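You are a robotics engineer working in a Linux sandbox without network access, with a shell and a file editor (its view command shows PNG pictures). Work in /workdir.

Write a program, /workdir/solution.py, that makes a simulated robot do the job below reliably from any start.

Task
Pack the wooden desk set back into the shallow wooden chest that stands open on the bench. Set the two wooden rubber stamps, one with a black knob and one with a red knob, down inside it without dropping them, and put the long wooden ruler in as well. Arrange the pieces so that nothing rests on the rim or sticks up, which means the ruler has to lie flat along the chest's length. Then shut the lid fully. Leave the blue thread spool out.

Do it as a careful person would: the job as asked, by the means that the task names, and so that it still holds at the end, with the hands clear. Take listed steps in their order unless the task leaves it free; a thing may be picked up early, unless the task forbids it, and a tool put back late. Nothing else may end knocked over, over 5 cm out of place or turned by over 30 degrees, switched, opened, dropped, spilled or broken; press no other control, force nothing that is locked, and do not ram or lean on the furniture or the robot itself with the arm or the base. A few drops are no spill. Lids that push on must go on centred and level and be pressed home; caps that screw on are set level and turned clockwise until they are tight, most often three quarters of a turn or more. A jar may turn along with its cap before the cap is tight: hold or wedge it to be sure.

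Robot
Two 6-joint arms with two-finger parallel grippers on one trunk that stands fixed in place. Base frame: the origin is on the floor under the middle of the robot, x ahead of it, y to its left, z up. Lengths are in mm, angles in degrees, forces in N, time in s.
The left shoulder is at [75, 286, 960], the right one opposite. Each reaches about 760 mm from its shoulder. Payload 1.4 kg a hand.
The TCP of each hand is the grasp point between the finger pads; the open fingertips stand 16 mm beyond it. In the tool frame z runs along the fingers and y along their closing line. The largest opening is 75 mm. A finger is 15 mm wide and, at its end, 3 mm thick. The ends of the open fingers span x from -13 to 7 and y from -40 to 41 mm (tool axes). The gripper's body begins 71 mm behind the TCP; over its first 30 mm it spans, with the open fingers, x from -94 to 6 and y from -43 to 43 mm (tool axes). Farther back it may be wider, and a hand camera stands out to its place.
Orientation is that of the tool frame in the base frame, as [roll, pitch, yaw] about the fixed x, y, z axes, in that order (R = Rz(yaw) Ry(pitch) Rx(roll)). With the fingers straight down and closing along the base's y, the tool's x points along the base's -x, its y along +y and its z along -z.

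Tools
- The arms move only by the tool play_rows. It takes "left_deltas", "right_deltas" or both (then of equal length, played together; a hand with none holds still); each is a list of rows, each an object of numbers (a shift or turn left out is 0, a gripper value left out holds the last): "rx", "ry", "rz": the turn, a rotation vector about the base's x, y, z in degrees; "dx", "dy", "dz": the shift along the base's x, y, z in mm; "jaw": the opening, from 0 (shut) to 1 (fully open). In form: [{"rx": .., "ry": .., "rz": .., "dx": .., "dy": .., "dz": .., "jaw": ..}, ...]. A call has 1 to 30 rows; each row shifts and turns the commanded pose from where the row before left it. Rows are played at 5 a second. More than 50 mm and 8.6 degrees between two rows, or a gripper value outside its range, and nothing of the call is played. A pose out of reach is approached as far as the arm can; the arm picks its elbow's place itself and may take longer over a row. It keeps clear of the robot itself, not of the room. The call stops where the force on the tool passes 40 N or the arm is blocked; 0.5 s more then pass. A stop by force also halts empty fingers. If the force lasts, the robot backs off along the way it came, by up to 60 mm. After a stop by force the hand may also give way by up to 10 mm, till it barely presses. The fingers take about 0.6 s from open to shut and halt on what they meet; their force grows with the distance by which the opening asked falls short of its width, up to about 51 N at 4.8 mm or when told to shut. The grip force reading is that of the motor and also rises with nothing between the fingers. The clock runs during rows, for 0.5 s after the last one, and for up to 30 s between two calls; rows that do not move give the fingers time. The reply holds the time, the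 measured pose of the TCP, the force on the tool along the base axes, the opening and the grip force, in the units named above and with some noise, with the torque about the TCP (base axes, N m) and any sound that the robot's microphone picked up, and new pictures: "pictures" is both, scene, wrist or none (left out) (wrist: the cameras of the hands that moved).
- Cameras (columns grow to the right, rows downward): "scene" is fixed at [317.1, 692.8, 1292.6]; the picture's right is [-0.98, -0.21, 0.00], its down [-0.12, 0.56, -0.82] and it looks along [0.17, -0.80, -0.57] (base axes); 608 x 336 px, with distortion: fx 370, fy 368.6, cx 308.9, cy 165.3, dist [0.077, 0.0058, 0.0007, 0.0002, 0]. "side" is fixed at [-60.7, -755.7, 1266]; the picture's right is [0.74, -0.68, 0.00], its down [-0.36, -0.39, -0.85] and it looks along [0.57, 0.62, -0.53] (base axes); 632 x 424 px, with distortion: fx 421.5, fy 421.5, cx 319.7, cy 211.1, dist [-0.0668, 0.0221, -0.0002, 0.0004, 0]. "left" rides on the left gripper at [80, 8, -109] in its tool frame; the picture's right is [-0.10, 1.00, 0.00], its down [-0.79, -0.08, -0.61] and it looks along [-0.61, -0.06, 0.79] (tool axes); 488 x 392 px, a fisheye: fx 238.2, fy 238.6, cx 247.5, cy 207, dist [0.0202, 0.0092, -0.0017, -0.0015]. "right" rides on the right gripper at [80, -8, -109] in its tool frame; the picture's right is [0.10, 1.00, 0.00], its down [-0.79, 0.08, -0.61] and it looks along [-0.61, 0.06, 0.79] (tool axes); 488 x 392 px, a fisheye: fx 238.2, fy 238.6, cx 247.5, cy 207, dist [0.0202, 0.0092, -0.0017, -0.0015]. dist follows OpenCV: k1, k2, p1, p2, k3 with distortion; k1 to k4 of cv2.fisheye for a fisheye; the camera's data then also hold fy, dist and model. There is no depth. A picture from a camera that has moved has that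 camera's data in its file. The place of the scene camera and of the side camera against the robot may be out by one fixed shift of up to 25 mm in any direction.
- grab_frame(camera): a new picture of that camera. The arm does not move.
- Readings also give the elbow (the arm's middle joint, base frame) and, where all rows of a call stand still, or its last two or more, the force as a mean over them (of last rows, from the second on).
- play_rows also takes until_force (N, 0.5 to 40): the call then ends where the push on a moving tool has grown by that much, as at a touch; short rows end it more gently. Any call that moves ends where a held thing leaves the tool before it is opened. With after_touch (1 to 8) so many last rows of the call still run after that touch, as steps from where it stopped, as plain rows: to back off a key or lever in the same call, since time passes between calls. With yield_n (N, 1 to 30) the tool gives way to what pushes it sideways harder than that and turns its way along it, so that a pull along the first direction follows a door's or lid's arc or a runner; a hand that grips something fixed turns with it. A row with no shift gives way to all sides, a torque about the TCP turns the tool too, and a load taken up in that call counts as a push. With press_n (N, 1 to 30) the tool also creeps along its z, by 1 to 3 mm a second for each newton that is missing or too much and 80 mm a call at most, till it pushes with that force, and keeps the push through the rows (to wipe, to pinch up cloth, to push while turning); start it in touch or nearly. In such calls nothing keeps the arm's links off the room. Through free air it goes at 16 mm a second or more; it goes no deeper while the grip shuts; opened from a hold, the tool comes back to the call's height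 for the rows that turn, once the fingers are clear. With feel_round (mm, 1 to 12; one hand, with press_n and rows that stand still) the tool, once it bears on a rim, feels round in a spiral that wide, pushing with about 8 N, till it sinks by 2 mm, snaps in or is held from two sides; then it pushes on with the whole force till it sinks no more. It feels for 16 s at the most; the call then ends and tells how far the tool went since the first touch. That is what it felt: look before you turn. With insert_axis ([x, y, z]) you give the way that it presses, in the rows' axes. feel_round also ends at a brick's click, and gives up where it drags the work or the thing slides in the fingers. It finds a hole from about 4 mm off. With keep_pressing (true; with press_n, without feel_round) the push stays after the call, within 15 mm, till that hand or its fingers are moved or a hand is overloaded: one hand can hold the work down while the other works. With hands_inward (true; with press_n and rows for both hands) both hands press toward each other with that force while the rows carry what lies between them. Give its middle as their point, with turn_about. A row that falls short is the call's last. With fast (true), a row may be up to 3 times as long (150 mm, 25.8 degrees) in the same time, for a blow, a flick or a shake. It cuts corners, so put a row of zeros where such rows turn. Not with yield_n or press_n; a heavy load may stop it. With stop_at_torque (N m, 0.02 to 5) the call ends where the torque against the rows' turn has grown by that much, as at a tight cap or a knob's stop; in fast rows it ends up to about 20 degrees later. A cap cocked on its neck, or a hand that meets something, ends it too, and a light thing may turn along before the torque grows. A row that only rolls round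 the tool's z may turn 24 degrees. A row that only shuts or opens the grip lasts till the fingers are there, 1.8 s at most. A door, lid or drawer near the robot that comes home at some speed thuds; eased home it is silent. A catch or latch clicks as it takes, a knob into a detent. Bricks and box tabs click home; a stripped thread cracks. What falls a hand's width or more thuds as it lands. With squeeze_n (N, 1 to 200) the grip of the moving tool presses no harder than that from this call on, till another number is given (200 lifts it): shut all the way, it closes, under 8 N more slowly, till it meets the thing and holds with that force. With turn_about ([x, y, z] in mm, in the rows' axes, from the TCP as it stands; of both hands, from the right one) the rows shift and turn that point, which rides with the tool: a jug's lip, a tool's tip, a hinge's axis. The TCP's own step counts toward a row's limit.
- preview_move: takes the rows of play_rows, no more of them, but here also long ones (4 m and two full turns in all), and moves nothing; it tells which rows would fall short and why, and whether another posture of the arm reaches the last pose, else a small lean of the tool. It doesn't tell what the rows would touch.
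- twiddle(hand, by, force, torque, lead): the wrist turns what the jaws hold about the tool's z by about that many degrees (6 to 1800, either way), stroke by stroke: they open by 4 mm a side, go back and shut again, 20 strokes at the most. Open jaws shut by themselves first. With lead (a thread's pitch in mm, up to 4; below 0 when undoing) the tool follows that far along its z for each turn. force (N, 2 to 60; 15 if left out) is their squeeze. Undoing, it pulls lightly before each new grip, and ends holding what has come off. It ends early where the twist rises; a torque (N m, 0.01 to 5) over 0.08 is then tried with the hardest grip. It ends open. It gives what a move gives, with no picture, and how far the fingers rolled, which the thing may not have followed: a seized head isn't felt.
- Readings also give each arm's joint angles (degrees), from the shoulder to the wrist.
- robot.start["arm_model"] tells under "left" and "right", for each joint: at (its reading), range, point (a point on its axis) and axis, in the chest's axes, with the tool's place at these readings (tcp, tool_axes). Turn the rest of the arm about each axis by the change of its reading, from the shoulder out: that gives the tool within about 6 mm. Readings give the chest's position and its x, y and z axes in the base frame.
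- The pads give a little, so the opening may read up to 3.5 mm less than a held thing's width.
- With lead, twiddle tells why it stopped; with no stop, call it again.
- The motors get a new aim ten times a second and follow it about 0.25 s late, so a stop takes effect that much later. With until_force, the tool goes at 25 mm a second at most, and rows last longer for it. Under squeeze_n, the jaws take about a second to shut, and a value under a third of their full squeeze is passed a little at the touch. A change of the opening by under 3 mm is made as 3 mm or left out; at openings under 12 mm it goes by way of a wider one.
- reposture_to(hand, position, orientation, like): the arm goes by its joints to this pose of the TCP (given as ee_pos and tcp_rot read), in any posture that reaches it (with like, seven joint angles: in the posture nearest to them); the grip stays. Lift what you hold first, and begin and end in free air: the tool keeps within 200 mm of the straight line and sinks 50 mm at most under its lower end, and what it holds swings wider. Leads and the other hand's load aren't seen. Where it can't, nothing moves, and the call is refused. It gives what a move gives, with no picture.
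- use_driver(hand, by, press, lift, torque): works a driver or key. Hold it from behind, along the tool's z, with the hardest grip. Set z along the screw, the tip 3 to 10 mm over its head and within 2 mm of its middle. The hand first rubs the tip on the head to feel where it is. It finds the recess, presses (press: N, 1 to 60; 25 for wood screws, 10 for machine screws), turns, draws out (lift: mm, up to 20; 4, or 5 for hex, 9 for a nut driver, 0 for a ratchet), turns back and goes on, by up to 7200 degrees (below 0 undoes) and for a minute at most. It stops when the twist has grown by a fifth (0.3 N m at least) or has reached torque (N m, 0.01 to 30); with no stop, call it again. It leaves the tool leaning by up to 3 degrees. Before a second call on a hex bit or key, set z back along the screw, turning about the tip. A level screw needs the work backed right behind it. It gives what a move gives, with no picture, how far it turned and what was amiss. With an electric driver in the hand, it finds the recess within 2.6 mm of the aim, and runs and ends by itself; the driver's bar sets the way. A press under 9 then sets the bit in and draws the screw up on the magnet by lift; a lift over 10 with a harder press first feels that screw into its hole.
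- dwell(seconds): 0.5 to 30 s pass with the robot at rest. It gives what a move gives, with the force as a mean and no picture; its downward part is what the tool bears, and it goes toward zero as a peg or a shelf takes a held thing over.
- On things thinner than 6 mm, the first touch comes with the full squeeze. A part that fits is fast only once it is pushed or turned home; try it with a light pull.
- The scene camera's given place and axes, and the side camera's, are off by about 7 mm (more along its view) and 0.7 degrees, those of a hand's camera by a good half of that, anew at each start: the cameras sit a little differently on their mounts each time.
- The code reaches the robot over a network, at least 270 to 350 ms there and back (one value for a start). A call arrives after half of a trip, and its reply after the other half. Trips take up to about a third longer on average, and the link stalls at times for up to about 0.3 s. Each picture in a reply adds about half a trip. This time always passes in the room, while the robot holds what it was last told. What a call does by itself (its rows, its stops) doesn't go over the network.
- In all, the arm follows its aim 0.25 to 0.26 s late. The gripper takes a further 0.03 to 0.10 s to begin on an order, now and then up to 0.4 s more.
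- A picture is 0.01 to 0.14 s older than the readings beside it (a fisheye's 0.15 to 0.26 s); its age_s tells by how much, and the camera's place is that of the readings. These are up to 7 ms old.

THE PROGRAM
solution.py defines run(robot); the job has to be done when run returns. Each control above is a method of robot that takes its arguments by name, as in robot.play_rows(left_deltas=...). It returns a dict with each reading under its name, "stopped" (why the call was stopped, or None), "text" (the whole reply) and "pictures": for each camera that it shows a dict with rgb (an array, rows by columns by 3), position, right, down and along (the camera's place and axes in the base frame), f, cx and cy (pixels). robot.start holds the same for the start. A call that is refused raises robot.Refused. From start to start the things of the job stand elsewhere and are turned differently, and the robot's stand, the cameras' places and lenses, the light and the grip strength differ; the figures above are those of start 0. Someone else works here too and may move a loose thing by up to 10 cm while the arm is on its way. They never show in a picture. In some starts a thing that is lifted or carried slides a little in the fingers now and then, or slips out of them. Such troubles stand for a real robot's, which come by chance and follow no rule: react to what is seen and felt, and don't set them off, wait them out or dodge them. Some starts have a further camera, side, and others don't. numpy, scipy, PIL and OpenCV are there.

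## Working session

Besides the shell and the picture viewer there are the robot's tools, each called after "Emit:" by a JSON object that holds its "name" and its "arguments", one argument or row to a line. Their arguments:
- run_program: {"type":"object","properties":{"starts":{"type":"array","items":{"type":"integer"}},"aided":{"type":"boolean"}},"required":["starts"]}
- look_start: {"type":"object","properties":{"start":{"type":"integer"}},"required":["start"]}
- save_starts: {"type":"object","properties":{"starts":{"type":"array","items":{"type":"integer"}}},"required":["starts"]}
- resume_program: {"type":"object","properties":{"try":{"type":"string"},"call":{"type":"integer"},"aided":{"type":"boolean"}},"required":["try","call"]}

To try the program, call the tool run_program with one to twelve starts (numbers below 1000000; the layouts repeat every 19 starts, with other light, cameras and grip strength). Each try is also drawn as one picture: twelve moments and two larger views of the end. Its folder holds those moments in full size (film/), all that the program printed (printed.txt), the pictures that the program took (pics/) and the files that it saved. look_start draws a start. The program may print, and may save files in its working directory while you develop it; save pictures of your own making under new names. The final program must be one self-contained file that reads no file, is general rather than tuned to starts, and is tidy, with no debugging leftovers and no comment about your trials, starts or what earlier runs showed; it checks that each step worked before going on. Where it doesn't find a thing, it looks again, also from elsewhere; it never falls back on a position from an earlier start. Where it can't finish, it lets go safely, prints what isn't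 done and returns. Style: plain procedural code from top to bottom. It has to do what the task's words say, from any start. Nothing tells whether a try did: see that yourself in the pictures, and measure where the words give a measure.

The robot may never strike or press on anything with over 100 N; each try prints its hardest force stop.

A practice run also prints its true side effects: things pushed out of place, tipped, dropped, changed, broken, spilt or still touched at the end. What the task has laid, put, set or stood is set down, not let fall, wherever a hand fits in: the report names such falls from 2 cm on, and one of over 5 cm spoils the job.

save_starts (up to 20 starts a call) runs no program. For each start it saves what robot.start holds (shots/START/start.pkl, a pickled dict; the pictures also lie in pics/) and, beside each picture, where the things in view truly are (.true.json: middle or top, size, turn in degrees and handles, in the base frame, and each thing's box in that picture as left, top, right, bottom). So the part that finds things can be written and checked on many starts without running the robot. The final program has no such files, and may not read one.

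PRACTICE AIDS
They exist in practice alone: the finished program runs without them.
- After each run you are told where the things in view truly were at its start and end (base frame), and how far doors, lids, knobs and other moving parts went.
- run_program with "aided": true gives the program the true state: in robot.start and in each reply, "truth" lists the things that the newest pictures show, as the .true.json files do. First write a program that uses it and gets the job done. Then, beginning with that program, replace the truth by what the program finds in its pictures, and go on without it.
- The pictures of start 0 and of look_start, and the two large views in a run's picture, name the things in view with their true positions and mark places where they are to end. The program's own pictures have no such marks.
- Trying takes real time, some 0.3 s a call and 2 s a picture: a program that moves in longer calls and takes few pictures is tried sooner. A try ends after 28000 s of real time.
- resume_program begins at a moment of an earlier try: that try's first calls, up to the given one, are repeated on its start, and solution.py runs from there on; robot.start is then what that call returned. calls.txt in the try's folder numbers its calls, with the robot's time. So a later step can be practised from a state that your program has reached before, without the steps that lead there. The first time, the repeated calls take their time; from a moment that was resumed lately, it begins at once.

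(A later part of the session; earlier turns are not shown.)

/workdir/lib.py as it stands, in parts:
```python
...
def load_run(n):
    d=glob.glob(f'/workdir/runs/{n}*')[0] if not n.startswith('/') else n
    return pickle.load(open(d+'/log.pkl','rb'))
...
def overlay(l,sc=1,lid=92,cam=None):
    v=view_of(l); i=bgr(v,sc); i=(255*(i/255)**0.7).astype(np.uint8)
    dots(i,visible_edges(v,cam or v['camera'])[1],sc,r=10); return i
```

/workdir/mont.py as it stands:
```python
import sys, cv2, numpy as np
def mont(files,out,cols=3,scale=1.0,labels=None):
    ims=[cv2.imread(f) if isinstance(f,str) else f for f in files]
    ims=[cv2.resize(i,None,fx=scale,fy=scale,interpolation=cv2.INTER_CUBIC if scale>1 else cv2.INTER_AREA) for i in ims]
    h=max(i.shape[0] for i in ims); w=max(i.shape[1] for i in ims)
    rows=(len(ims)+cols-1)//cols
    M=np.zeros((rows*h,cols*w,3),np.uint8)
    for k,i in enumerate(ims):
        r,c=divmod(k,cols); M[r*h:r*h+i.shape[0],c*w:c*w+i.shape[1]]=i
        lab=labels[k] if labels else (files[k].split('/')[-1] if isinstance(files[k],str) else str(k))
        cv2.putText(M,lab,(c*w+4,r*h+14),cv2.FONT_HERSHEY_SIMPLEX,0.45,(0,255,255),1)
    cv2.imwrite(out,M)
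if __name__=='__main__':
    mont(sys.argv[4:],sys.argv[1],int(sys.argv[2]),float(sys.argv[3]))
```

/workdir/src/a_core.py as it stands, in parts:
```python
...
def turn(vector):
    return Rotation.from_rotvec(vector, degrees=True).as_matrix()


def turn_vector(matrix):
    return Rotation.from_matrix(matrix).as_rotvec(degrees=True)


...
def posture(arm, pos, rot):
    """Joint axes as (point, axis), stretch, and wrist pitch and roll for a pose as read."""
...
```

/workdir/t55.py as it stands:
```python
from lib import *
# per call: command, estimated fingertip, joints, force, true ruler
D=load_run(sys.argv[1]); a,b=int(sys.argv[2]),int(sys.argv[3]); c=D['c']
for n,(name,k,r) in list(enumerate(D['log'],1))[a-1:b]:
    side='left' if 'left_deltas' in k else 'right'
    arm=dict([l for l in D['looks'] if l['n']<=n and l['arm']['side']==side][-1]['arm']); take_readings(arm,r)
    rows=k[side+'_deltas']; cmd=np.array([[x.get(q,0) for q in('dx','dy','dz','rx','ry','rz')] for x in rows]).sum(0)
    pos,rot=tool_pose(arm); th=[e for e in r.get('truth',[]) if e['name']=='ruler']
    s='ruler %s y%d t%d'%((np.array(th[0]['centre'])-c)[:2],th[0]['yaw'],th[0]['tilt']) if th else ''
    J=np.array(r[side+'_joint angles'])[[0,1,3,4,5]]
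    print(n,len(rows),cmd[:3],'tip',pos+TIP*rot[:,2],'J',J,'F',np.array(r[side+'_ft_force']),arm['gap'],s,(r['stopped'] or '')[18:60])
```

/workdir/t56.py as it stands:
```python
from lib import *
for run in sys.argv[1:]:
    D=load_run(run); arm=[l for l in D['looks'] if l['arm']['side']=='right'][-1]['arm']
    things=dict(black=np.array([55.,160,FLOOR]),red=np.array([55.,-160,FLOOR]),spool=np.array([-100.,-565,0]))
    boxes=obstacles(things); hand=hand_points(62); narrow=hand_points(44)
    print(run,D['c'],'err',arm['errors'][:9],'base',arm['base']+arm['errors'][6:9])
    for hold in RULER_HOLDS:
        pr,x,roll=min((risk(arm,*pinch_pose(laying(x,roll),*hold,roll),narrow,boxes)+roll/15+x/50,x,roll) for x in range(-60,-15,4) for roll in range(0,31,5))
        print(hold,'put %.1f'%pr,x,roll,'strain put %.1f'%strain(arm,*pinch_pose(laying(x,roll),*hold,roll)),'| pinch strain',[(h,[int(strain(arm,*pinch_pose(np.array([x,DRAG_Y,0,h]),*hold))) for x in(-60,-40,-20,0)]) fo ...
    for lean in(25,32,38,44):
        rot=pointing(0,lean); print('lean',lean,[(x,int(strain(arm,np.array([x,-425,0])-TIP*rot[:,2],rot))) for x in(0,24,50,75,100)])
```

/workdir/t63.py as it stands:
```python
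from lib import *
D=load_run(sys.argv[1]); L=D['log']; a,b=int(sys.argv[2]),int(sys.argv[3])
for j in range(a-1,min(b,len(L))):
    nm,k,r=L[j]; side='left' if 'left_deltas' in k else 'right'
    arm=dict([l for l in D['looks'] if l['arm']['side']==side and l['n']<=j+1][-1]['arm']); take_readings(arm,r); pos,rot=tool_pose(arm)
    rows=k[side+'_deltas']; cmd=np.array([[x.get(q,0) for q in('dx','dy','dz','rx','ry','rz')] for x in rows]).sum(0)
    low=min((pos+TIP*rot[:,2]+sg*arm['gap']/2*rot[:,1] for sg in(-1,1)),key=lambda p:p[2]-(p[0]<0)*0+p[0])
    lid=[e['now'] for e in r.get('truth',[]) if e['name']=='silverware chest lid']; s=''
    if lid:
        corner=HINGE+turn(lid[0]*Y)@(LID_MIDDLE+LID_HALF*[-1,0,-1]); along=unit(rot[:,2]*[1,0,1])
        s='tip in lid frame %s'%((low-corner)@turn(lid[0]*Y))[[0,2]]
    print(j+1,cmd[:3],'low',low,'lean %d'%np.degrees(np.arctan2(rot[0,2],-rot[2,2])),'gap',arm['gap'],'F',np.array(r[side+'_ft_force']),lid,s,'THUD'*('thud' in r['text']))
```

```bash
cd /workdir && sed 's/bl(.*) re([^)]*)//' runs/023_start134/trace.txt | cut -c1-175 | sed -n 1,62p; python t55.py 023_start144 122 153 | cut -c1-210
```

```text
[0 0] find_fingertips left 0.00/0.00 -> True 
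[0 0] find_chest left 0.00/0.00 -> None 
[0 0] find_fingertips right 0.00/0.00 -> True 
[0 0] find_chest right 0.00/0.00 -> None 
[1 3.0]     go [-272.2 -521.2  519.8] True calls 1 err [ 0.  -0.3 -0. ] [0.  0.3 0. ]
[2 5.9]     go [-60. 120. 330.] True calls 1 err [-2.3 -1.2  3.2] [ 0.3 -0.2  0.3]
[2 5.9]     go [-60. 120. 330.] True calls 0 err [-2.3 -1.2  3.2] [ 0.3 -0.2  0.3]
[3 6.9]   look#0 left [-56.2 106.6 340.6] q 0.67 inn [  6.1 -12.2   7.4] gap 74.9  ru(0,-425,0 y-90 t0) lid 92.0
[4 9.4]     go [-60. 200. 250.] True calls 1 err [5.2 0.8 2.2] [ 0.4 -0.3 -0.2]
[4 9.4]     go [-60. 200. 250.] True calls 0 err [5.2 0.8 2.2] [ 0.4 -0.3 -0.2]
[5 10.5]   look#1 left [-57.3 196.2 254.9] q 0.55 inn [-2.4 -4.6  2.6] gap 74.9  ru(0,-425,0 y-90 t0) lid 92.0
[5 10.5] find_chest left 0.00/0.00 -> None 
[6 13.8]     go [-50. 150. 220.] True calls 1 err [ 1.2  2.  -1.2] [-0.5 -0.5 -0.4]
[6 13.8]     go [-50. 150. 220.] True calls 0 err [ 1.2  2.  -1.2] [-0.5 -0.5 -0.4]
[7 14.8]   look#2 left [-53.8 154.5 219.4] q 0.70 inn [-5.   2.5  0.6] gap 74.9  ru(0,-425,0 y-90 t0) lid 92.0
[8 18.0]     go [-257.5  134.3  539.9] True calls 1 err [-5.5 -0.8 -8.6] [-0.1  1.1  0.7]
[9 21.6]     go [ -90.1 -146.3  330. ] True calls 1 err [ 1.2 -0.2  4.5] [ 0.5 -0.8 -0.6]
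[9 21.6]     go [ -90.1 -146.3  330. ] True calls 0 err [ 1.2 -0.2  4.5] [ 0.5 -0.8 -0.6]
[10 22.8]   look#3 right [ -90.4 -145.7  337.9] q 0.64 inn [-1.4  0.9  3.4] gap 74.9  ru(0,-425,0 y-90 t0) lid 92.0
[11 25.5]     go [ -60. -200.  250.] True calls 1 err [-0.9  2.5  1.5] [-0.6 -0.6  0.3]
[11 25.5]     go [ -60. -200.  250.] True calls 0 err [-0.9  2.5  1.5] [-0.6 -0.6  0.3]
[12 26.6]   look#4 right [ -59.4 -195.8  252.9] q 0.67 inn [1.5 1.8 1.4] gap 74.9  ru(0,-425,0 y-90 t0) lid 92.0
[13 29.3]     go [ -50. -150.  220.] True calls 1 err [ 4.3 -1.   4. ] [1.  0.  0.5]
[13 29.3]     go [ -50. -150.  220.] True calls 0 err [ 4.3 -1.   4. ] [1.  0.  0.5]
[14 30.3]   look#5 right [ -45.6 -151.4  224. ] q 0.65 inn [ 0.1 -0.4 -0. ] gap 74.9  ru(0,-425,0 y-90 t0) lid 92.0
[16 34.3]     go [ -60. -400.  210.] True calls 2 err [-3.1 -0.5 -3.3] [-0.1  0.9 -0.1]
[16 34.3]     go [ -60. -400.  210.] True calls 0 err [-3.1 -0.5 -3.3] [-0.1  0.9 -0.1]
[17 35.4]   look#6 right [ -58.7 -398.2  207.8] q 0.65 inn [4.4 2.3 1.1] gap 74.9  ru(0,-425,0 y-90 t0) lid 92.0
[17 35.4] find_stamp right 0.72/0.54 black None -> [-100.  -330.1    0.7] 
[17 35.4] find_stamp right 0.83/0.58 red None -> [-100.6 -450.     0.6] 
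[17 35.4] find_ruler right 1.55/0.58 None -> [  -0.  -434.     0.    90.3] 
[17 35.4] plan_stamp   black -> (left,R,[ 55.  -70.   13.5],R) 
[18 41.9]     go [-262.1 -515.7  526.8] True calls 1 err [6.8 1.3 2.9] [-0.3 -0.5  0.2]
[20 48.1]     go [-100.  -330.1  175. ] True calls 1 err [4.6 0.3 8.8] [-0.8 -0.3  0.2]
[21 49.3]     go [-100.  -330.1  150.7] True calls 1 err [-1.9  0.8 -2.2] [ 0.4  0.4 -0.2]
[22 50.4]   look#7 left [-101.9 -329.2  148.6] q 0.25 inn [ 0.  -0.   0.1] gap 56.3  ru(0,-425,0 y-90 t0) lid 92.0
[22 50.4] find_stamp left 0.56/0.49 black [-100.  -330.1    0.7] -> [ -86.5 -353.2    6.7] 
[22 50.4] pick_stamp left  black R -> False at [-101.9 -329.2  148.6] gap 56.3
[25 54.8]   look#8 left [-105.5 -325.6  162.4] q 0.41 inn [-0.1  0.1 -0.2] gap 56.3  ru(0,-425,0 y-90 t0) lid 92.0
[25 54.8] find_stamp left 0.59/0.50 black [ -86.5 -353.2    6.7] -> [ -85.4 -353.4    6.5] 
[25 54.8] plan_stamp   black -> (right,R,[ -60.  -135.    13.5],R) 
[27 61.4]     go [-257.5  134.3  539.9] True calls 1 err [-2.  -2.6  3.6] [ 0.   0.3 -0.3]
[29 66.7]     go [ -85.4 -353.4  175. ] True calls 1 err [ 1.6 -3.6  6. ] [ 0.1 -0.5 -0.4]
[30 67.9]     go [ -85.4 -353.4  156.5] True calls 1 err [ 0.5  0.9 -0.3] [-0.1  0.   0.3]
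[31 69.0]   look#9 right [ -84.4 -352.7  157.2] q 0.66 inn [ 0.5 -0.2  1. ] gap 56.0  ru(0,-425,0 y-90 t0) lid 92.0
[31 69.0] find_stamp right 0.63/0.58 black [ -85.4 -353.4    6.5] -> [-102.2 -328.6    1.8] 
[31 69.0] pick_stamp right  black R -> False at [ -84.4 -352.7  157.2] gap 56.0
[34 73.3]   look#10 right [ -88.4 -353.9  165. ] q 0.66 inn [-0.1  0.2 -0.2] gap 56.0  ru(0,-425,0 y-90 t0) lid 92.0
[34 73.3] find_stamp right 0.67/0.58 black [-102.2 -328.6    1.8] -> [ -99.9 -327.4    1.6] 
[34 73.3] plan_stamp   black -> (left,R,[ 55.  -70.   13.5],R) 
[36 79.2]     go [-260.5 -516.4  527.4] True calls 1 err [-0.7  3.7 -0.6] [0.7 0.6 0.3]
[38 85.1]     go [ -99.9 -327.4  175. ] True calls 1 err [2.5 0.1 7.3] [-0.4 -0.3  0.4]
[39 86.5]     go [ -99.9 -327.4  151.6] True calls 1 err [-0.2  0.8 -1. ] [ 0.2 -0.1  0.2]
[40 87.6]   look#11 left [ -99.9 -327.9  151.3] q 0.25 inn [ 0.2 -1.3  0.7] gap 56.3  ru(0,-425,0 y-90 t0) lid 92.0
[40 87.6] find_stamp left 0.57/0.48 black [ -99.9 -327.4    1.6] -> [ -88.9 -351.1    8.3] 
[40 87.6] pick_stamp left  black R -> False at [ -99.9 -327.9  151.3] gap 56.3
[43 92.0]   look#12 left [-104.  -322.   160.6] q 0.31 inn [-0.1  0.   0. ] gap 56.3  ru(0,-425,0 y-90 t0) lid 92.0
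[43 92.0] find_stamp left 0.57/0.49 black [ -88.9 -351.1    8.3] -> [ -85.9 -353.2    7.1] 
[43 92.0] plan_stamp   black -> (right,R,[ -60.  -135.    13.5],R) 
[45 98.6]     go [-257.5  134.3  539.9] True calls 1 err [-1.2 -3.4  1.9] [-0.3  0.7 -0.2]
[47 103.0]     go [ -85.9 -353.2  175. ] True calls 1 err [ 1.1 -0.8  6.5] [-0.  -0.7 -0.5]
[48 104.2]     go [ -85.9 -353.2  157.1] True calls 1 err [ 0.5 -0.2 -0.2] [-0.1 -0.1 -0.4]
122 7 [35.2  6.9 34.9] tip [ -33.2 -401.9   15.3] J [12.8 98.4 60.2  5.7 99.9] F [-0.4  0.1 -2.2] 75.0 ruler [ -38. -398.] y-97 t0 
123 3 [0 0 0] tip [ -33.2 -401.8   15.3] J [12.8 98.4 60.2  5.7 99.9] F [ 0.4 -0.2 -2.2] 75.0 ruler [ -38. -398.] y-97 t0 
124 8 [ -0.5  -0.1 145.2] tip [ -25.9 -400.8  163.3] J [12.7 68.9 84.5  9.8 99.8] F [ 5.9  0.6 -4.3] 75.0 ruler [ -38. -398.] y-97 t0 
125 1 [0. 0. 0.] tip [ -25.8 -400.8  163.1] J [12.7 68.9 84.5  9.8 99.8] F [ 4.   0.7 -3.1] 75.0 ruler [ -38. -398.] y-97 t0 
126 2 [0 0 0] tip [ -29.1 -400.2  162.2] J [12.8 68.9 84.5 10.6 99.5] F [ 2.3  0.5 -2.3] 60.1 ruler [ -38. -398.] y-97 t0 
127 14 [  -1.6 -102.1    3.2] tip [ -28.3 -498.4  169.7] J [-5.1 74.7 66.8 43.7 65.4] F [-4.2  1.7  2.2] 60.1 ruler [ -38. -398.] y-97 t0 
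128 5 [ -6.3  -4.2 -98.4] tip [ -38.7 -501.9   72. ] J [-5.6 92.4 54.4 39.6 65.5] F [-7.   0.7  5.5] 60.1 ruler [ -38. -398.] y-97 t0 
129 1 [0. 0. 0.] tip [ -38.3 -502.2   72.1] J [-5.7 92.4 54.4 39.5 65.5] F [-3.7  1.6  3.4] 60.1 ruler [ -38. -398.] y-97 t0 
130 4 [  3.7  -0.8 -58.7] tip [ -38.6 -502.1    8.8] J [ -5.6 110.6  30.5  45.   65.5] F [ 1.8 -0.3 -0.1] 60.1 ruler [ -38. -398.] y-97 t0 
131 1 [ 4.1 -0.9  4.4] tip [ -16.4 -504.9   20.7] J [ -5.6 108.4  32.2  41.7  65.7] F [1.5 0.6 0. ] 60.1 ruler [ -38. -398.] y-97 t0 
132 2 [-17.    2.   -5.9] tip [ -49.1 -502.7    5.3] J [ -5.7 110.4  31.8  45.4  65.9] F [-2.6  0.3  2.9] 60.1 ruler [ -38. -398.] y-97 t0 
133 2 [14.1 -0.4  7.1] tip [ -34.1 -502.8   11.6] J [ -5.4 110.1  30.8  44.4  66. ] F [ 5.6 -0.3 -5.1] 60.1 ruler [ -38. -398.] y-97 t0 
134 1 [0. 0. 0.] tip [ -32.6 -502.9   12.3] J [ -5.5 109.8  31.2  44.   66. ] F [ 0.7 -0.8 -0.7] 60.1 ruler [ -38. -398.] y-97 t0 
135 3 [0 0 0] tip [ -32.7 -502.9   12.3] J [ -5.5 109.8  31.2  44.   66. ] F [ 0.1  0.  -0.9] 60.1 ruler [ -38. -398.] y-97 t0 
136 8 [ -0.3   0.  148.1] tip [ -47.8 -501.9  150.7] J [-5.5 75.4 70.7 40.6 66. ] F [-6.1  0.6  2. ] 60.1 ruler [ -38. -398.] y-97 t0 right hand): the arm was blocked; the comm
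137 4 [0. 0. 0.] tip [ -42.7 -502.7  152.4] J [-5.5 75.4 70.2 40.3 66. ] F [-3.3  1.3  2. ] 60.1 ruler [ -38. -398.] y-97 t0 
138 1 [0. 0. 0.] tip [ -42.4 -503.   152.2] J [-5.5 75.4 70.2 40.3 66. ] F [-4.7  0.6  1.8] 60.1 ruler [ -38. -398.] y-97 t0 
139 2 [0 0 0] tip [ -42.1 -503.   152.3] J [-5.5 75.4 70.2 40.3 66. ] F [-5.   1.5  0.7] 60.1 ruler [ -38. -398.] y-97 t0 
140 1 [-0.   0.   8.2] tip [ -45.7 -503.4  152.9] J [-5.6 75.3 70.3 41.  66. ] F [ 1.6  0.3 -2.1] 60.1 ruler [ -38. -398.] y-97 t0 
141 5 [  8.   -1.4 -82. ] tip [ -28.1 -503.3   85.9] J [-5.4 90.  55.6 39.  66.1] F [ 3.6  0.1 -0.6] 60.1 ruler [ -38. -398.] y-97 t0 
142 1 [ -9.2  -1.3 -14.2] tip [ -37.1 -504.3   70.4] J [-5.7 91.8 56.1 37.2 66. ] F [-0.2  1.1  1.8] 60.1 ruler [ -38. -398.] y-97 t0 
143 1 [0. 0. 0.] tip [ -37.1 -504.4   70.6] J [-5.7 91.8 56.1 37.3 66. ] F [-0.5 -0.1  1.6] 60.1 ruler [ -38. -398.] y-97 t0 
144 4 [  1.9  -0.7 -56.6] tip [ -43.9 -503.2    7. ] J [ -5.6 111.7  28.5  47.4  66. ] F [-6.9  1.6  6.4] 60.1 ruler [ -38. -398.] y-97 t0 
145 1 [ 8.2 -1.8  5.6] tip [ -13.5 -508.1   25.1] J [ -5.8 108.   31.5  42.7  66. ] F [ 3.7  0.  -1.4] 60.1 ruler [ -38. -398.] y-97 t0 
146 2 [-20.8   3.  -10.2] tip [ -49.2 -504.     6.7] J [ -5.8 109.4  33.6  44.7  66. ] F [-2.9  0.2  2.9] 60.1 ruler [ -38. -398.] y-97 t0 
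147 1 [13.3 -1.1  5.9] tip [ -39.2 -505.3    7.5] J [ -5.8 110.5  30.8  44.8  66. ] F [ 6.6 -0.6 -6.4] 60.1 ruler [ -38. -398.] y-97 t0 
148 1 [3.9 0.2 5.8] tip [ -43.7 -505.1    9.3] J [ -5.9 109.3  33.1  44.5  66. ] F [ 4.4  0.1 -4.8] 60.1 ruler [ -38. -398.] y-97 t0 
149 1 [8.1 0.  3.6] tip [ -33.7 -505.4   15.3] J [ -5.7 109.4  31.1  45.2  66.1] F [-2.3  0.5  1.3] 60.1 ruler [ -38. -398.] y-97 t0 
150 1 [0. 0. 0.] tip [ -30.2 -505.7   16.5] J [ -5.7 109.4  30.8  45.   66.1] F [ 5.  -0.6 -3.6] 60.1 ruler [ -38. -398.] y-97 t0 
151 3 [0 0 0] tip [ -30.4 -505.7   16.5] J [ -5.7 109.4  30.8  45.   66.1] F [ 4.9 -1.2 -4. ] 60.1 ruler [ -38. -398.] y-97 t0 
152 8 [ -0.2   0.  143.9] tip [ -39.1 -504.6  152. ] J [-5.7 76.1 68.8 41.1 66. ] F [-4.4  1.1  1. ] 60.1 ruler [ -38. -398.] y-97 t0 right hand): the arm was blocked; the comm
153 4 [0. 0. 0.] tip [ -34.5 -505.2  153.4] J [-5.7 76.  68.4 40.8 66. ] F [-5.4  1.1  1.3] 60.1 ruler [ -38. -398.] y-97 t0 
```

```bash
cd /workdir && python - <<'EOF'
from lib import *
D=load_run('023_start129')
for i in (145,147): print([l for l in D['log'][i][2]['text'].split('\n') if 'reach' in l or 'left_joint' in l or 'left_ee' in l])
EOF
tail -22 runs/023_start129/trace.txt | sed 's/bl(.*) re([^)]*)//' | cut -c1-175; python t63.py 023_start129 128 149
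```

```text
['left_ee_pos: [285.3, 268.1, 571.6]', 'left_joint angles: [42.5, 83.5, 0.0, 133.3, -47.2, 128.5, -47.5]', "left hand out of reach, approached as far as the arm can: row 1 (row 1: the arm would meet the robot's body; short by 13.0 mm and 4.0 degrees)"]
['left_ee_pos: [286.9, 269.0, 574.9]', 'left_joint angles: [43.0, 83.7, 0.0, 133.3, -47.7, 130.3, -47.1]', "left hand out of reach, approached as far as the arm can: row 1 (row 1: the arm would meet the robot's body; short by 17.0 mm and 0.0 degrees)"]
[100 185.1] plan_fork  -> (left,R,190.0) 
[101 189.9]     go [-154.8 -417.7  527. ] True calls 1 err [ 1.6  0.  -7.8] [-0.2  1.3 -0.6]
[103 194.8]     go [ 91.3 184.5 408.5] True calls 1 err [0.3 3.5 4. ] [-0.7 -0.6 -0.1]
[103 194.8]     go [ 91.3 184.5 408.5] True calls 0 err [0.3 3.5 4. ] [-0.7 -0.6 -0.1]
[104 195.8]   look#25 left [ 89.3 186.9 412.3] q 0.70 inn [-2.3 -1.2 -0.2] gap 75.1  ru(-46,-55,12 y-90 t0) lid 92.0
[104 195.8] line_up left [ 91.3 184.5 408.5] R -> True at [ 89.3 186.9 412.3] gap 75.1
[105 197.5]     go [141.3 184.5 408.5] True calls 1 err [-2.4  2.5  0.8] [ 0.7 -0.2  0.3]
[105 197.5]     go [141.3 184.5 408.5] True calls 0 err [-2.4  2.5  0.8] [ 0.7 -0.2  0.3]
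[106 198.6]   look#26 left [137.7 185.4 409.6] q 0.71 inn [-1.2 -1.6  0.3] gap 75.1  ru(-46,-55,12 y-90 t0) lid 92.0
[106 198.6] line_up left [141.3 184.5 408.5] R -> True at [137.7 185.4 409.6] gap 75.1
[108 201.7]     go [151.3 184.5 375.5] True calls 2 err [ 1.8 -2.1  1. ] [-0.4 -0.3 -0. ]
[110 204.4]     go [151.3 184.5 338.5] True calls 2 err [ 2.5 -0.2 -0.1] [-0.  -0.2 -0. ]
[110 204.4] straddle_lid left R 190.0 -> True at [153.7 184.4 338.4] gap 75.1
[141 246.2] HEARD heard: thud
[146 259.2] NOTE left hand out of reach, approached as far as the arm can: row 1 (row 1: the arm would meet the robot's body; short by 13.0 mm and 4.0 degrees)
[146 259.2] lower_lid left R 190.0 -> None at [-144.8  181.9  108.5] gap 74.0
[148 263.9] NOTE left hand out of reach, approached as far as the arm can: row 1 (row 1: the arm would meet the robot's body; short by 17.0 mm and 0.0 degrees)
[149 267.4]     go [-91.4 190.2 185.8] True calls 1 err [-10.6  -0.2  -8.9] [-1.7 -0.  -1.3]
[150 268.4]     go [-91.4 190.2 185.8] True calls 1 err [ 0.4 -0.6 -0.2] [-0.8 -0.1  0.2]
[152 273.7] press_lid left 190.0 -> -6.0 at [-88.5 190.  172.8] gap 20.2
[153 276.1]     go [-143.1  245.8  516.3] True calls 1 err [-0.8  1.3  0.6] [ 0.4  0.7 -0.1]
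[153 276.1] END  ru(-45,-55,12 y-90 t0) lid -0.0
128 [0 0 0] low [-64.6 189.2 230.3] lean 36 gap 42.1 F [0.6 0.1 1.1] [35.8] tip in lid frame [26.2 -4.2] 
129 [0 0 0] low [-67.7 189.2 228. ] lean 36 gap 49.4 F [0.1 0.2 0.8] [35.0] tip in lid frame [24.8 -4.4] 
130 [-17.5   0.7 -30.7] low [-87.1 191.1 195.1] lean 36 gap 49.4 F [-1.1  0.3  2.7] [27.1] tip in lid frame [24.5 -8.5] 
131 [0 0 0] low [-87.2 191.  195.2] lean 36 gap 49.4 F [-0.7 -0.8  1.2] [27.0] tip in lid frame [24.4 -8.1] 
132 [0 0 0] low [-90.  191.2 192.4] lean 36 gap 57.5 F [-0.7 -0.4  1.2] [26.1] tip in lid frame [23.  -7.9] 
133 [-12.1  -1.3 -29.1] low [-104.5  190.8  163.3] lean 36 gap 57.5 F [-0.7  1.4  2.2] [19.1] tip in lid frame [19.8 -9.7] 
134 [0 0 0] low [-104.5  190.9  163.3] lean 36 gap 57.5 F [-1.5  0.8  1.6] [19.1] tip in lid frame [19.8 -9.7] 
135 [0 0 0] low [-107.9  190.9  160.1] lean 36 gap 66.7 F [-0.1  0.2  0.1] [17.9] tip in lid frame [17.4 -8.5] 
136 [ -4.8  -0.7 -28.6] low [-115.5  191.2  130.8] lean 36 gap 66.7 F [-1.5  1.1  1.4] [11.5] tip in lid frame [ 16.5 -10.3] 
137 [0 0 0] low [-115.4  191.1  130.8] lean 36 gap 66.7 F [-0.9  0.5  0.9] [11.5] tip in lid frame [ 16.6 -10.3] 
138 [0 0 0] low [-116.9  191.2  129.8] lean 36 gap 71.0 F [-0.9  1.1  0.1] [11.0] tip in lid frame [15.3 -9.3] 
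139 [ -5.2  -1.2 -21.6] low [-123.5  191.6  106.9] lean 36 gap 71.0 F [-1.2  1.2  2.1] [5.3] tip in lid frame [11.3 -7.1] 
140 [0 0 0] low [-123.5  191.6  106.9] lean 36 gap 71.0 F [-1.7  0.8  0.6] [5.3] tip in lid frame [11.3 -7.1] 
141 [0 0 0] low [-116.   189.1  108.7] lean 38 gap 74.0 F [-0.8 -0.1 -1.4] [-0.0] tip in lid frame [19.3 18.8] THUD
142 [ -9.1   0.8 -17.2] low [-112.6  188.1  106.3] lean 40 gap 73.7 F [-1.  -2.8  7.8] [-0.0] tip in lid frame [22.7 16.4] 
143 [0 0 0] low [-112.1  187.8  106.3] lean 40 gap 73.7 F [-1.4 -0.7  9.3] [-0.0] tip in lid frame [23.2 16.4] 
144 [-14.3   3.4 -16.2] low [-114.1  193.9  105.3] lean 41 gap 73.4 F [ 0.   1.1 13.2] [-0.0] tip in lid frame [21.2 15.4] 
145 [-41.4  -0.2  -8.9] low [-166.   186.5   74.5] lean 35 gap 74.0 F [ 0.8 -0.4  1. ] [-0.0] tip in lid frame [-30.7 -15.4] 
146 [24.9  7.5 76.7] low [-166.   186.5   74.5] lean 35 gap 74.0 F [1.8 0.1 1.3] [-0.0] tip in lid frame [-30.7 -15.4] 
147 [0 0 0] low [-142.3  188.2   93.4] lean 37 gap 20.5 F [0.3 0.1 2.4] [-0.0] tip in lid frame [-7.   3.5] 
148 [ 0.3 -0.3 63.5] low [-142.3  188.2   93.5] lean 37 gap 20.5 F [0.4 0.6 1.2] [-0.0] tip in lid frame [-7.   3.6] 
149 [46.1  8.  72.9] low [-102.   179.3  161.3] lean 4 gap 20.2 F [ 0.3 -1.1 -2.9] [-0.0] tip in lid frame [33.3 71.4] 
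```

```bash
cd /workdir && cat > t64.py <<'EOF'
from lib import *
# commanded minus measured pose, accumulated
D=load_run(sys.argv[1]); L=D['log']; a,b=int(sys.argv[2]),int(sys.argv[3]); S={}
for j,(nm,k,r) in enumerate(L):
    for side in('left','right'):
        pos=np.array(r[side+'_ee_pos']); rot=Rotation.from_euler('xyz',r[side+'_tcp_rot'],degrees=True).as_matrix()
        rows=k.get(side+'_deltas')
        if side not in S:
            if rows is None: S[side]=[pos,rot]
            else: S[side]=[pos,rot]; continue
        if rows is None: continue
        for x in rows:
            S[side][0]=S[side][0]+[x.get(q,0) for q in('dx','dy','dz')]; S[side][1]=turn([x.get(q,0) for q in('rx','ry','rz')])@S[side][1]
        arm=dict([l for l in D['looks'] if l['arm']['side']==side][-1]['arm'])
        if a<=j+1<=b: print(j+1,side[0],S[side][0]-pos,turn_vector(S[side][1]@rot.T),'stretch cmd %.1f meas %.1f'%(posture(arm,*S[side])[1],posture(arm,pos,rot)[1]),(r['stopped'] or '')[20:50],[l[:150] for l in r['text'].split('\n') if 'reach' in l])
        if r['stopped']: S[side]=[pos,rot]
EOF
python t64.py 023_start144 124 153; grep plan_ruler runs/023_start144/trace.txt | cut -c1-120; python t56.py 023_start144 | sed -n '1p;5,7p'; python - <<'EOF'
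from lib import *
D=load_run('023_start134'); print([e for e in D['log'][16][2]['truth'] if e['name']=='ruler'])
ims=[overlay(D['looks'][k]) for k in (0,1,2,7,8,9)]
for k in (0,1,2,7): print(D['looks'][k]['arm']['errors'])
cv2.imwrite('v/a.png',np.vstack([np.hstack(ims[:3]),np.hstack(ims[3:])]))
EOF
```

```text
124 r [ 1.2 -0.7  6. ] [-0.3 -0.1 -0.2] stretch cmd 420.5 meas 420.9  []
125 r [ 1.3 -0.7  6.1] [-0.3 -0.1 -0.2] stretch cmd 420.5 meas 420.8  []
126 r [ 4.5 -1.2  6.6] [-0.5 -0.9 -0.3] stretch cmd 420.5 meas 420.9  []
127 r [-2.1 -5.4 -2.6] [ 0.6 -0.4 -0.6] stretch cmd 459.8 meas 462.3  []
128 r [ 1.4 -6.3 -3.4] [ 0.2 -1.1 -0.7] stretch cmd 482.9 meas 484.2  []
129 r [ 1.  -6.1 -3.4] [ 0.3 -1.  -0.7] stretch cmd 482.9 meas 484.2  []
130 r [ 5.1 -7.   1. ] [-0.1 -1.6 -0.8] stretch cmd 508.8 meas 510.7  []
131 r [-11.9  -5.   -4.9] [ 0.2  1.6 -0.8] stretch cmd 507.9 meas 509.6  []
132 r [ 2.2 -5.4  2.1] [-0.  -0.7 -0.7] stretch cmd 508.2 meas 510.0  []
133 r [ 2.  -5.6  3.9] [ 0.3 -0.7 -0.7] stretch cmd 508.0 meas 510.5  []
134 r [ 0.6 -5.5  3.3] [ 0.3 -0.5 -0.6] stretch cmd 508.0 meas 510.4  []
135 r [ 0.7 -5.5  3.3] [ 0.3 -0.5 -0.6] stretch cmd 508.0 meas 510.3  []
136 r [15.2 -6.5 12.5] [ 0.  -2.2 -0.6] stretch cmd 457.3 meas 453.9 ght hand): the arm was blocked []
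137 r [-4.8  0.8 -1.4] [0.1 0.8 0.1] stretch cmd 453.9 meas 454.8  []
138 r [-4.9  0.8 -1.4] [0.1 0.8 0.1] stretch cmd 453.9 meas 454.9  []
139 r [-5.2  0.8 -1.5] [ 0.1  0.8 -0. ] stretch cmd 453.9 meas 455.2  []
140 r [-1.8  1.2  5.8] [0.  0.1 0.1] stretch cmd 452.0 meas 454.8  []
141 r [-11.   -0.1  -8.3] [0.2 1.  0.1] stretch cmd 479.5 meas 482.3  []
142 r [-11.4  -0.6  -7.1] [0.3 1.5 0.2] stretch cmd 480.6 meas 481.7  []
143 r [-11.4  -0.5  -7.2] [0.3 1.5 0.2] stretch cmd 480.6 meas 481.6  []
144 r [-3.2 -2.3 -1.6] [ 0.1 -0.2 -0.1] stretch cmd 509.7 meas 512.1  []
145 r [-24.    0.8 -11.9] [ 0.4  3.3 -0.4] stretch cmd 507.4 meas 510.4  []
146 r [-10.8  -0.3  -6. ] [ 0.1  1.4 -0.3] stretch cmd 507.6 meas 508.7  []
147 r [-6.9 -0.1 -0.3] [ 0.1  0.9 -0.2] stretch cmd 508.5 meas 510.7  []
148 r [ 1.2 -0.1  3.3] [-0.  -0.3 -0. ] stretch cmd 507.5 meas 509.2  []
149 r [-0.3  0.3  1.4] [ 0.  -0.3 -0. ] stretch cmd 508.2 meas 510.4  []
150 r [-3.6  0.6  0.4] [0.1 0.2 0. ] stretch cmd 508.2 meas 510.7  []
151 r [-3.5  0.6  0.4] [ 0.1  0.1 -0. ] stretch cmd 508.2 meas 511.0  []
152 r [ 5.  -0.5  8.7] [-0.  -0.5 -0. ] stretch cmd 458.8 meas 457.9 ght hand): the arm was blocked []
153 r [-4.4  0.6 -1.1] [ 0.   0.7 -0.1] stretch cmd 457.9 meas 459.0  []
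[93 172.8] plan_ruler right  0 -> ([ -40. -402.    0.   82.],(100,25),-24,30) at [-257.2 -521.   531.5] gap 56.5
[110 208.3] plan_ruler right  1 -> ([ -40. -402.    0.   82.],(100,25),-24,30) at [ -55.  -397.   222.3] gap 75.0
[125 235.4] plan_ruler right  2 -> ([ -38.8 -403.1    0.    83.7],(100,25),-24,30) at [ -32.3 -399.7  177.7] gap 75.0
[138 261.5] plan_ruler right  0 -> ([ -40.8 -405.     0.    83.3],(100,25),-24,30) at [ -43.1 -509.7  166.7] gap 60.1
[154 288.3] plan_ruler right  0 -> ([ -39.4 -403.3    0.    83.3],(100,25),-24,30) at [ -35.3 -512.1  167.9] gap 60.1
[167 311.8] plan_ruler right  0 -> ([ -39.5 -403.4    0.    83.3],(100,25),-24,30) at [ -33.3 -509.9  180.9] gap 60.1
[180 335.3] plan_ruler right  0 -> ([ -38.8 -403.6    0.    83.3],(100,25),-24,30) at [ -27.7 -510.8  187.6] gap 60.1
[195 360.8] plan_ruler right  0 -> ([ -37.1 -402.9    0.    83.3],(100,25),-24,30) at [ -24.5 -510.4  177. ] gap 60.1
[208 384.1] plan_ruler right  0 -> ([ -37.2 -403.     0.    83.3],(100,25),-24,30) at [ -29.1 -511.1  178.6] gap 60.1
[222 408.8] plan_ruler right  0 -> None at [ -35.2 -509.3  178.4] gap 60.1
023_start144 [540. 185. 455.] err [   0.3    0.     0.8   -7.4   -1.2    1.2 -566.7 -198.  -445.1] base [-506.9 -497.9  515. ]
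(100, 20) put inf -60 0 strain put 65.2 | pinch strain [(90, [-3, 13, 30, 48]), (82, [-20, -3, 12, 29])]
(100, 25) put 22.1 -24 30 strain put 6.9 | pinch strain [(90, [0, 16, 34, 51]), (82, [-19, -3, 13, 30])]
(100, 30) put 17.8 -32 25 strain put 3.5 | pinch strain [(90, [5, 22, 39, 56]), (82, [-16, 0, 15, 32])]
[{'name': 'ruler', 'centre': [540.0, -240.0, 456.0], 'size': [312.0, 34.0, 3.0], 'yaw': -90.0, 'tilt': 0, 'foot_top_z': [455.0, 458.0]}]
[  -2.7    0.     0.1    3.5   -1.5   -1.3 -522.7 -178.1 -445.5    2.9   -0.2   -1.2   -0.1    0.2    0.2]
[  -1.4    0.     0.2    3.5   -1.7    0.1 -522.2 -192.9 -442.6    2.3   -0.2   -0.7   -0.1    0.3    0.2]
[  -0.2    0.5    0.6    2.4   -1.5    1.4 -524.7 -198.9 -438.5    1.9    0.2   -0.2    0.     0.2    0.1]
[  -0.2    0.5    0.6    2.4   -1.5    1.4 -524.7 -198.9 -438.5    1.9    0.2   -0.2    0.     0.2    0.1]
```

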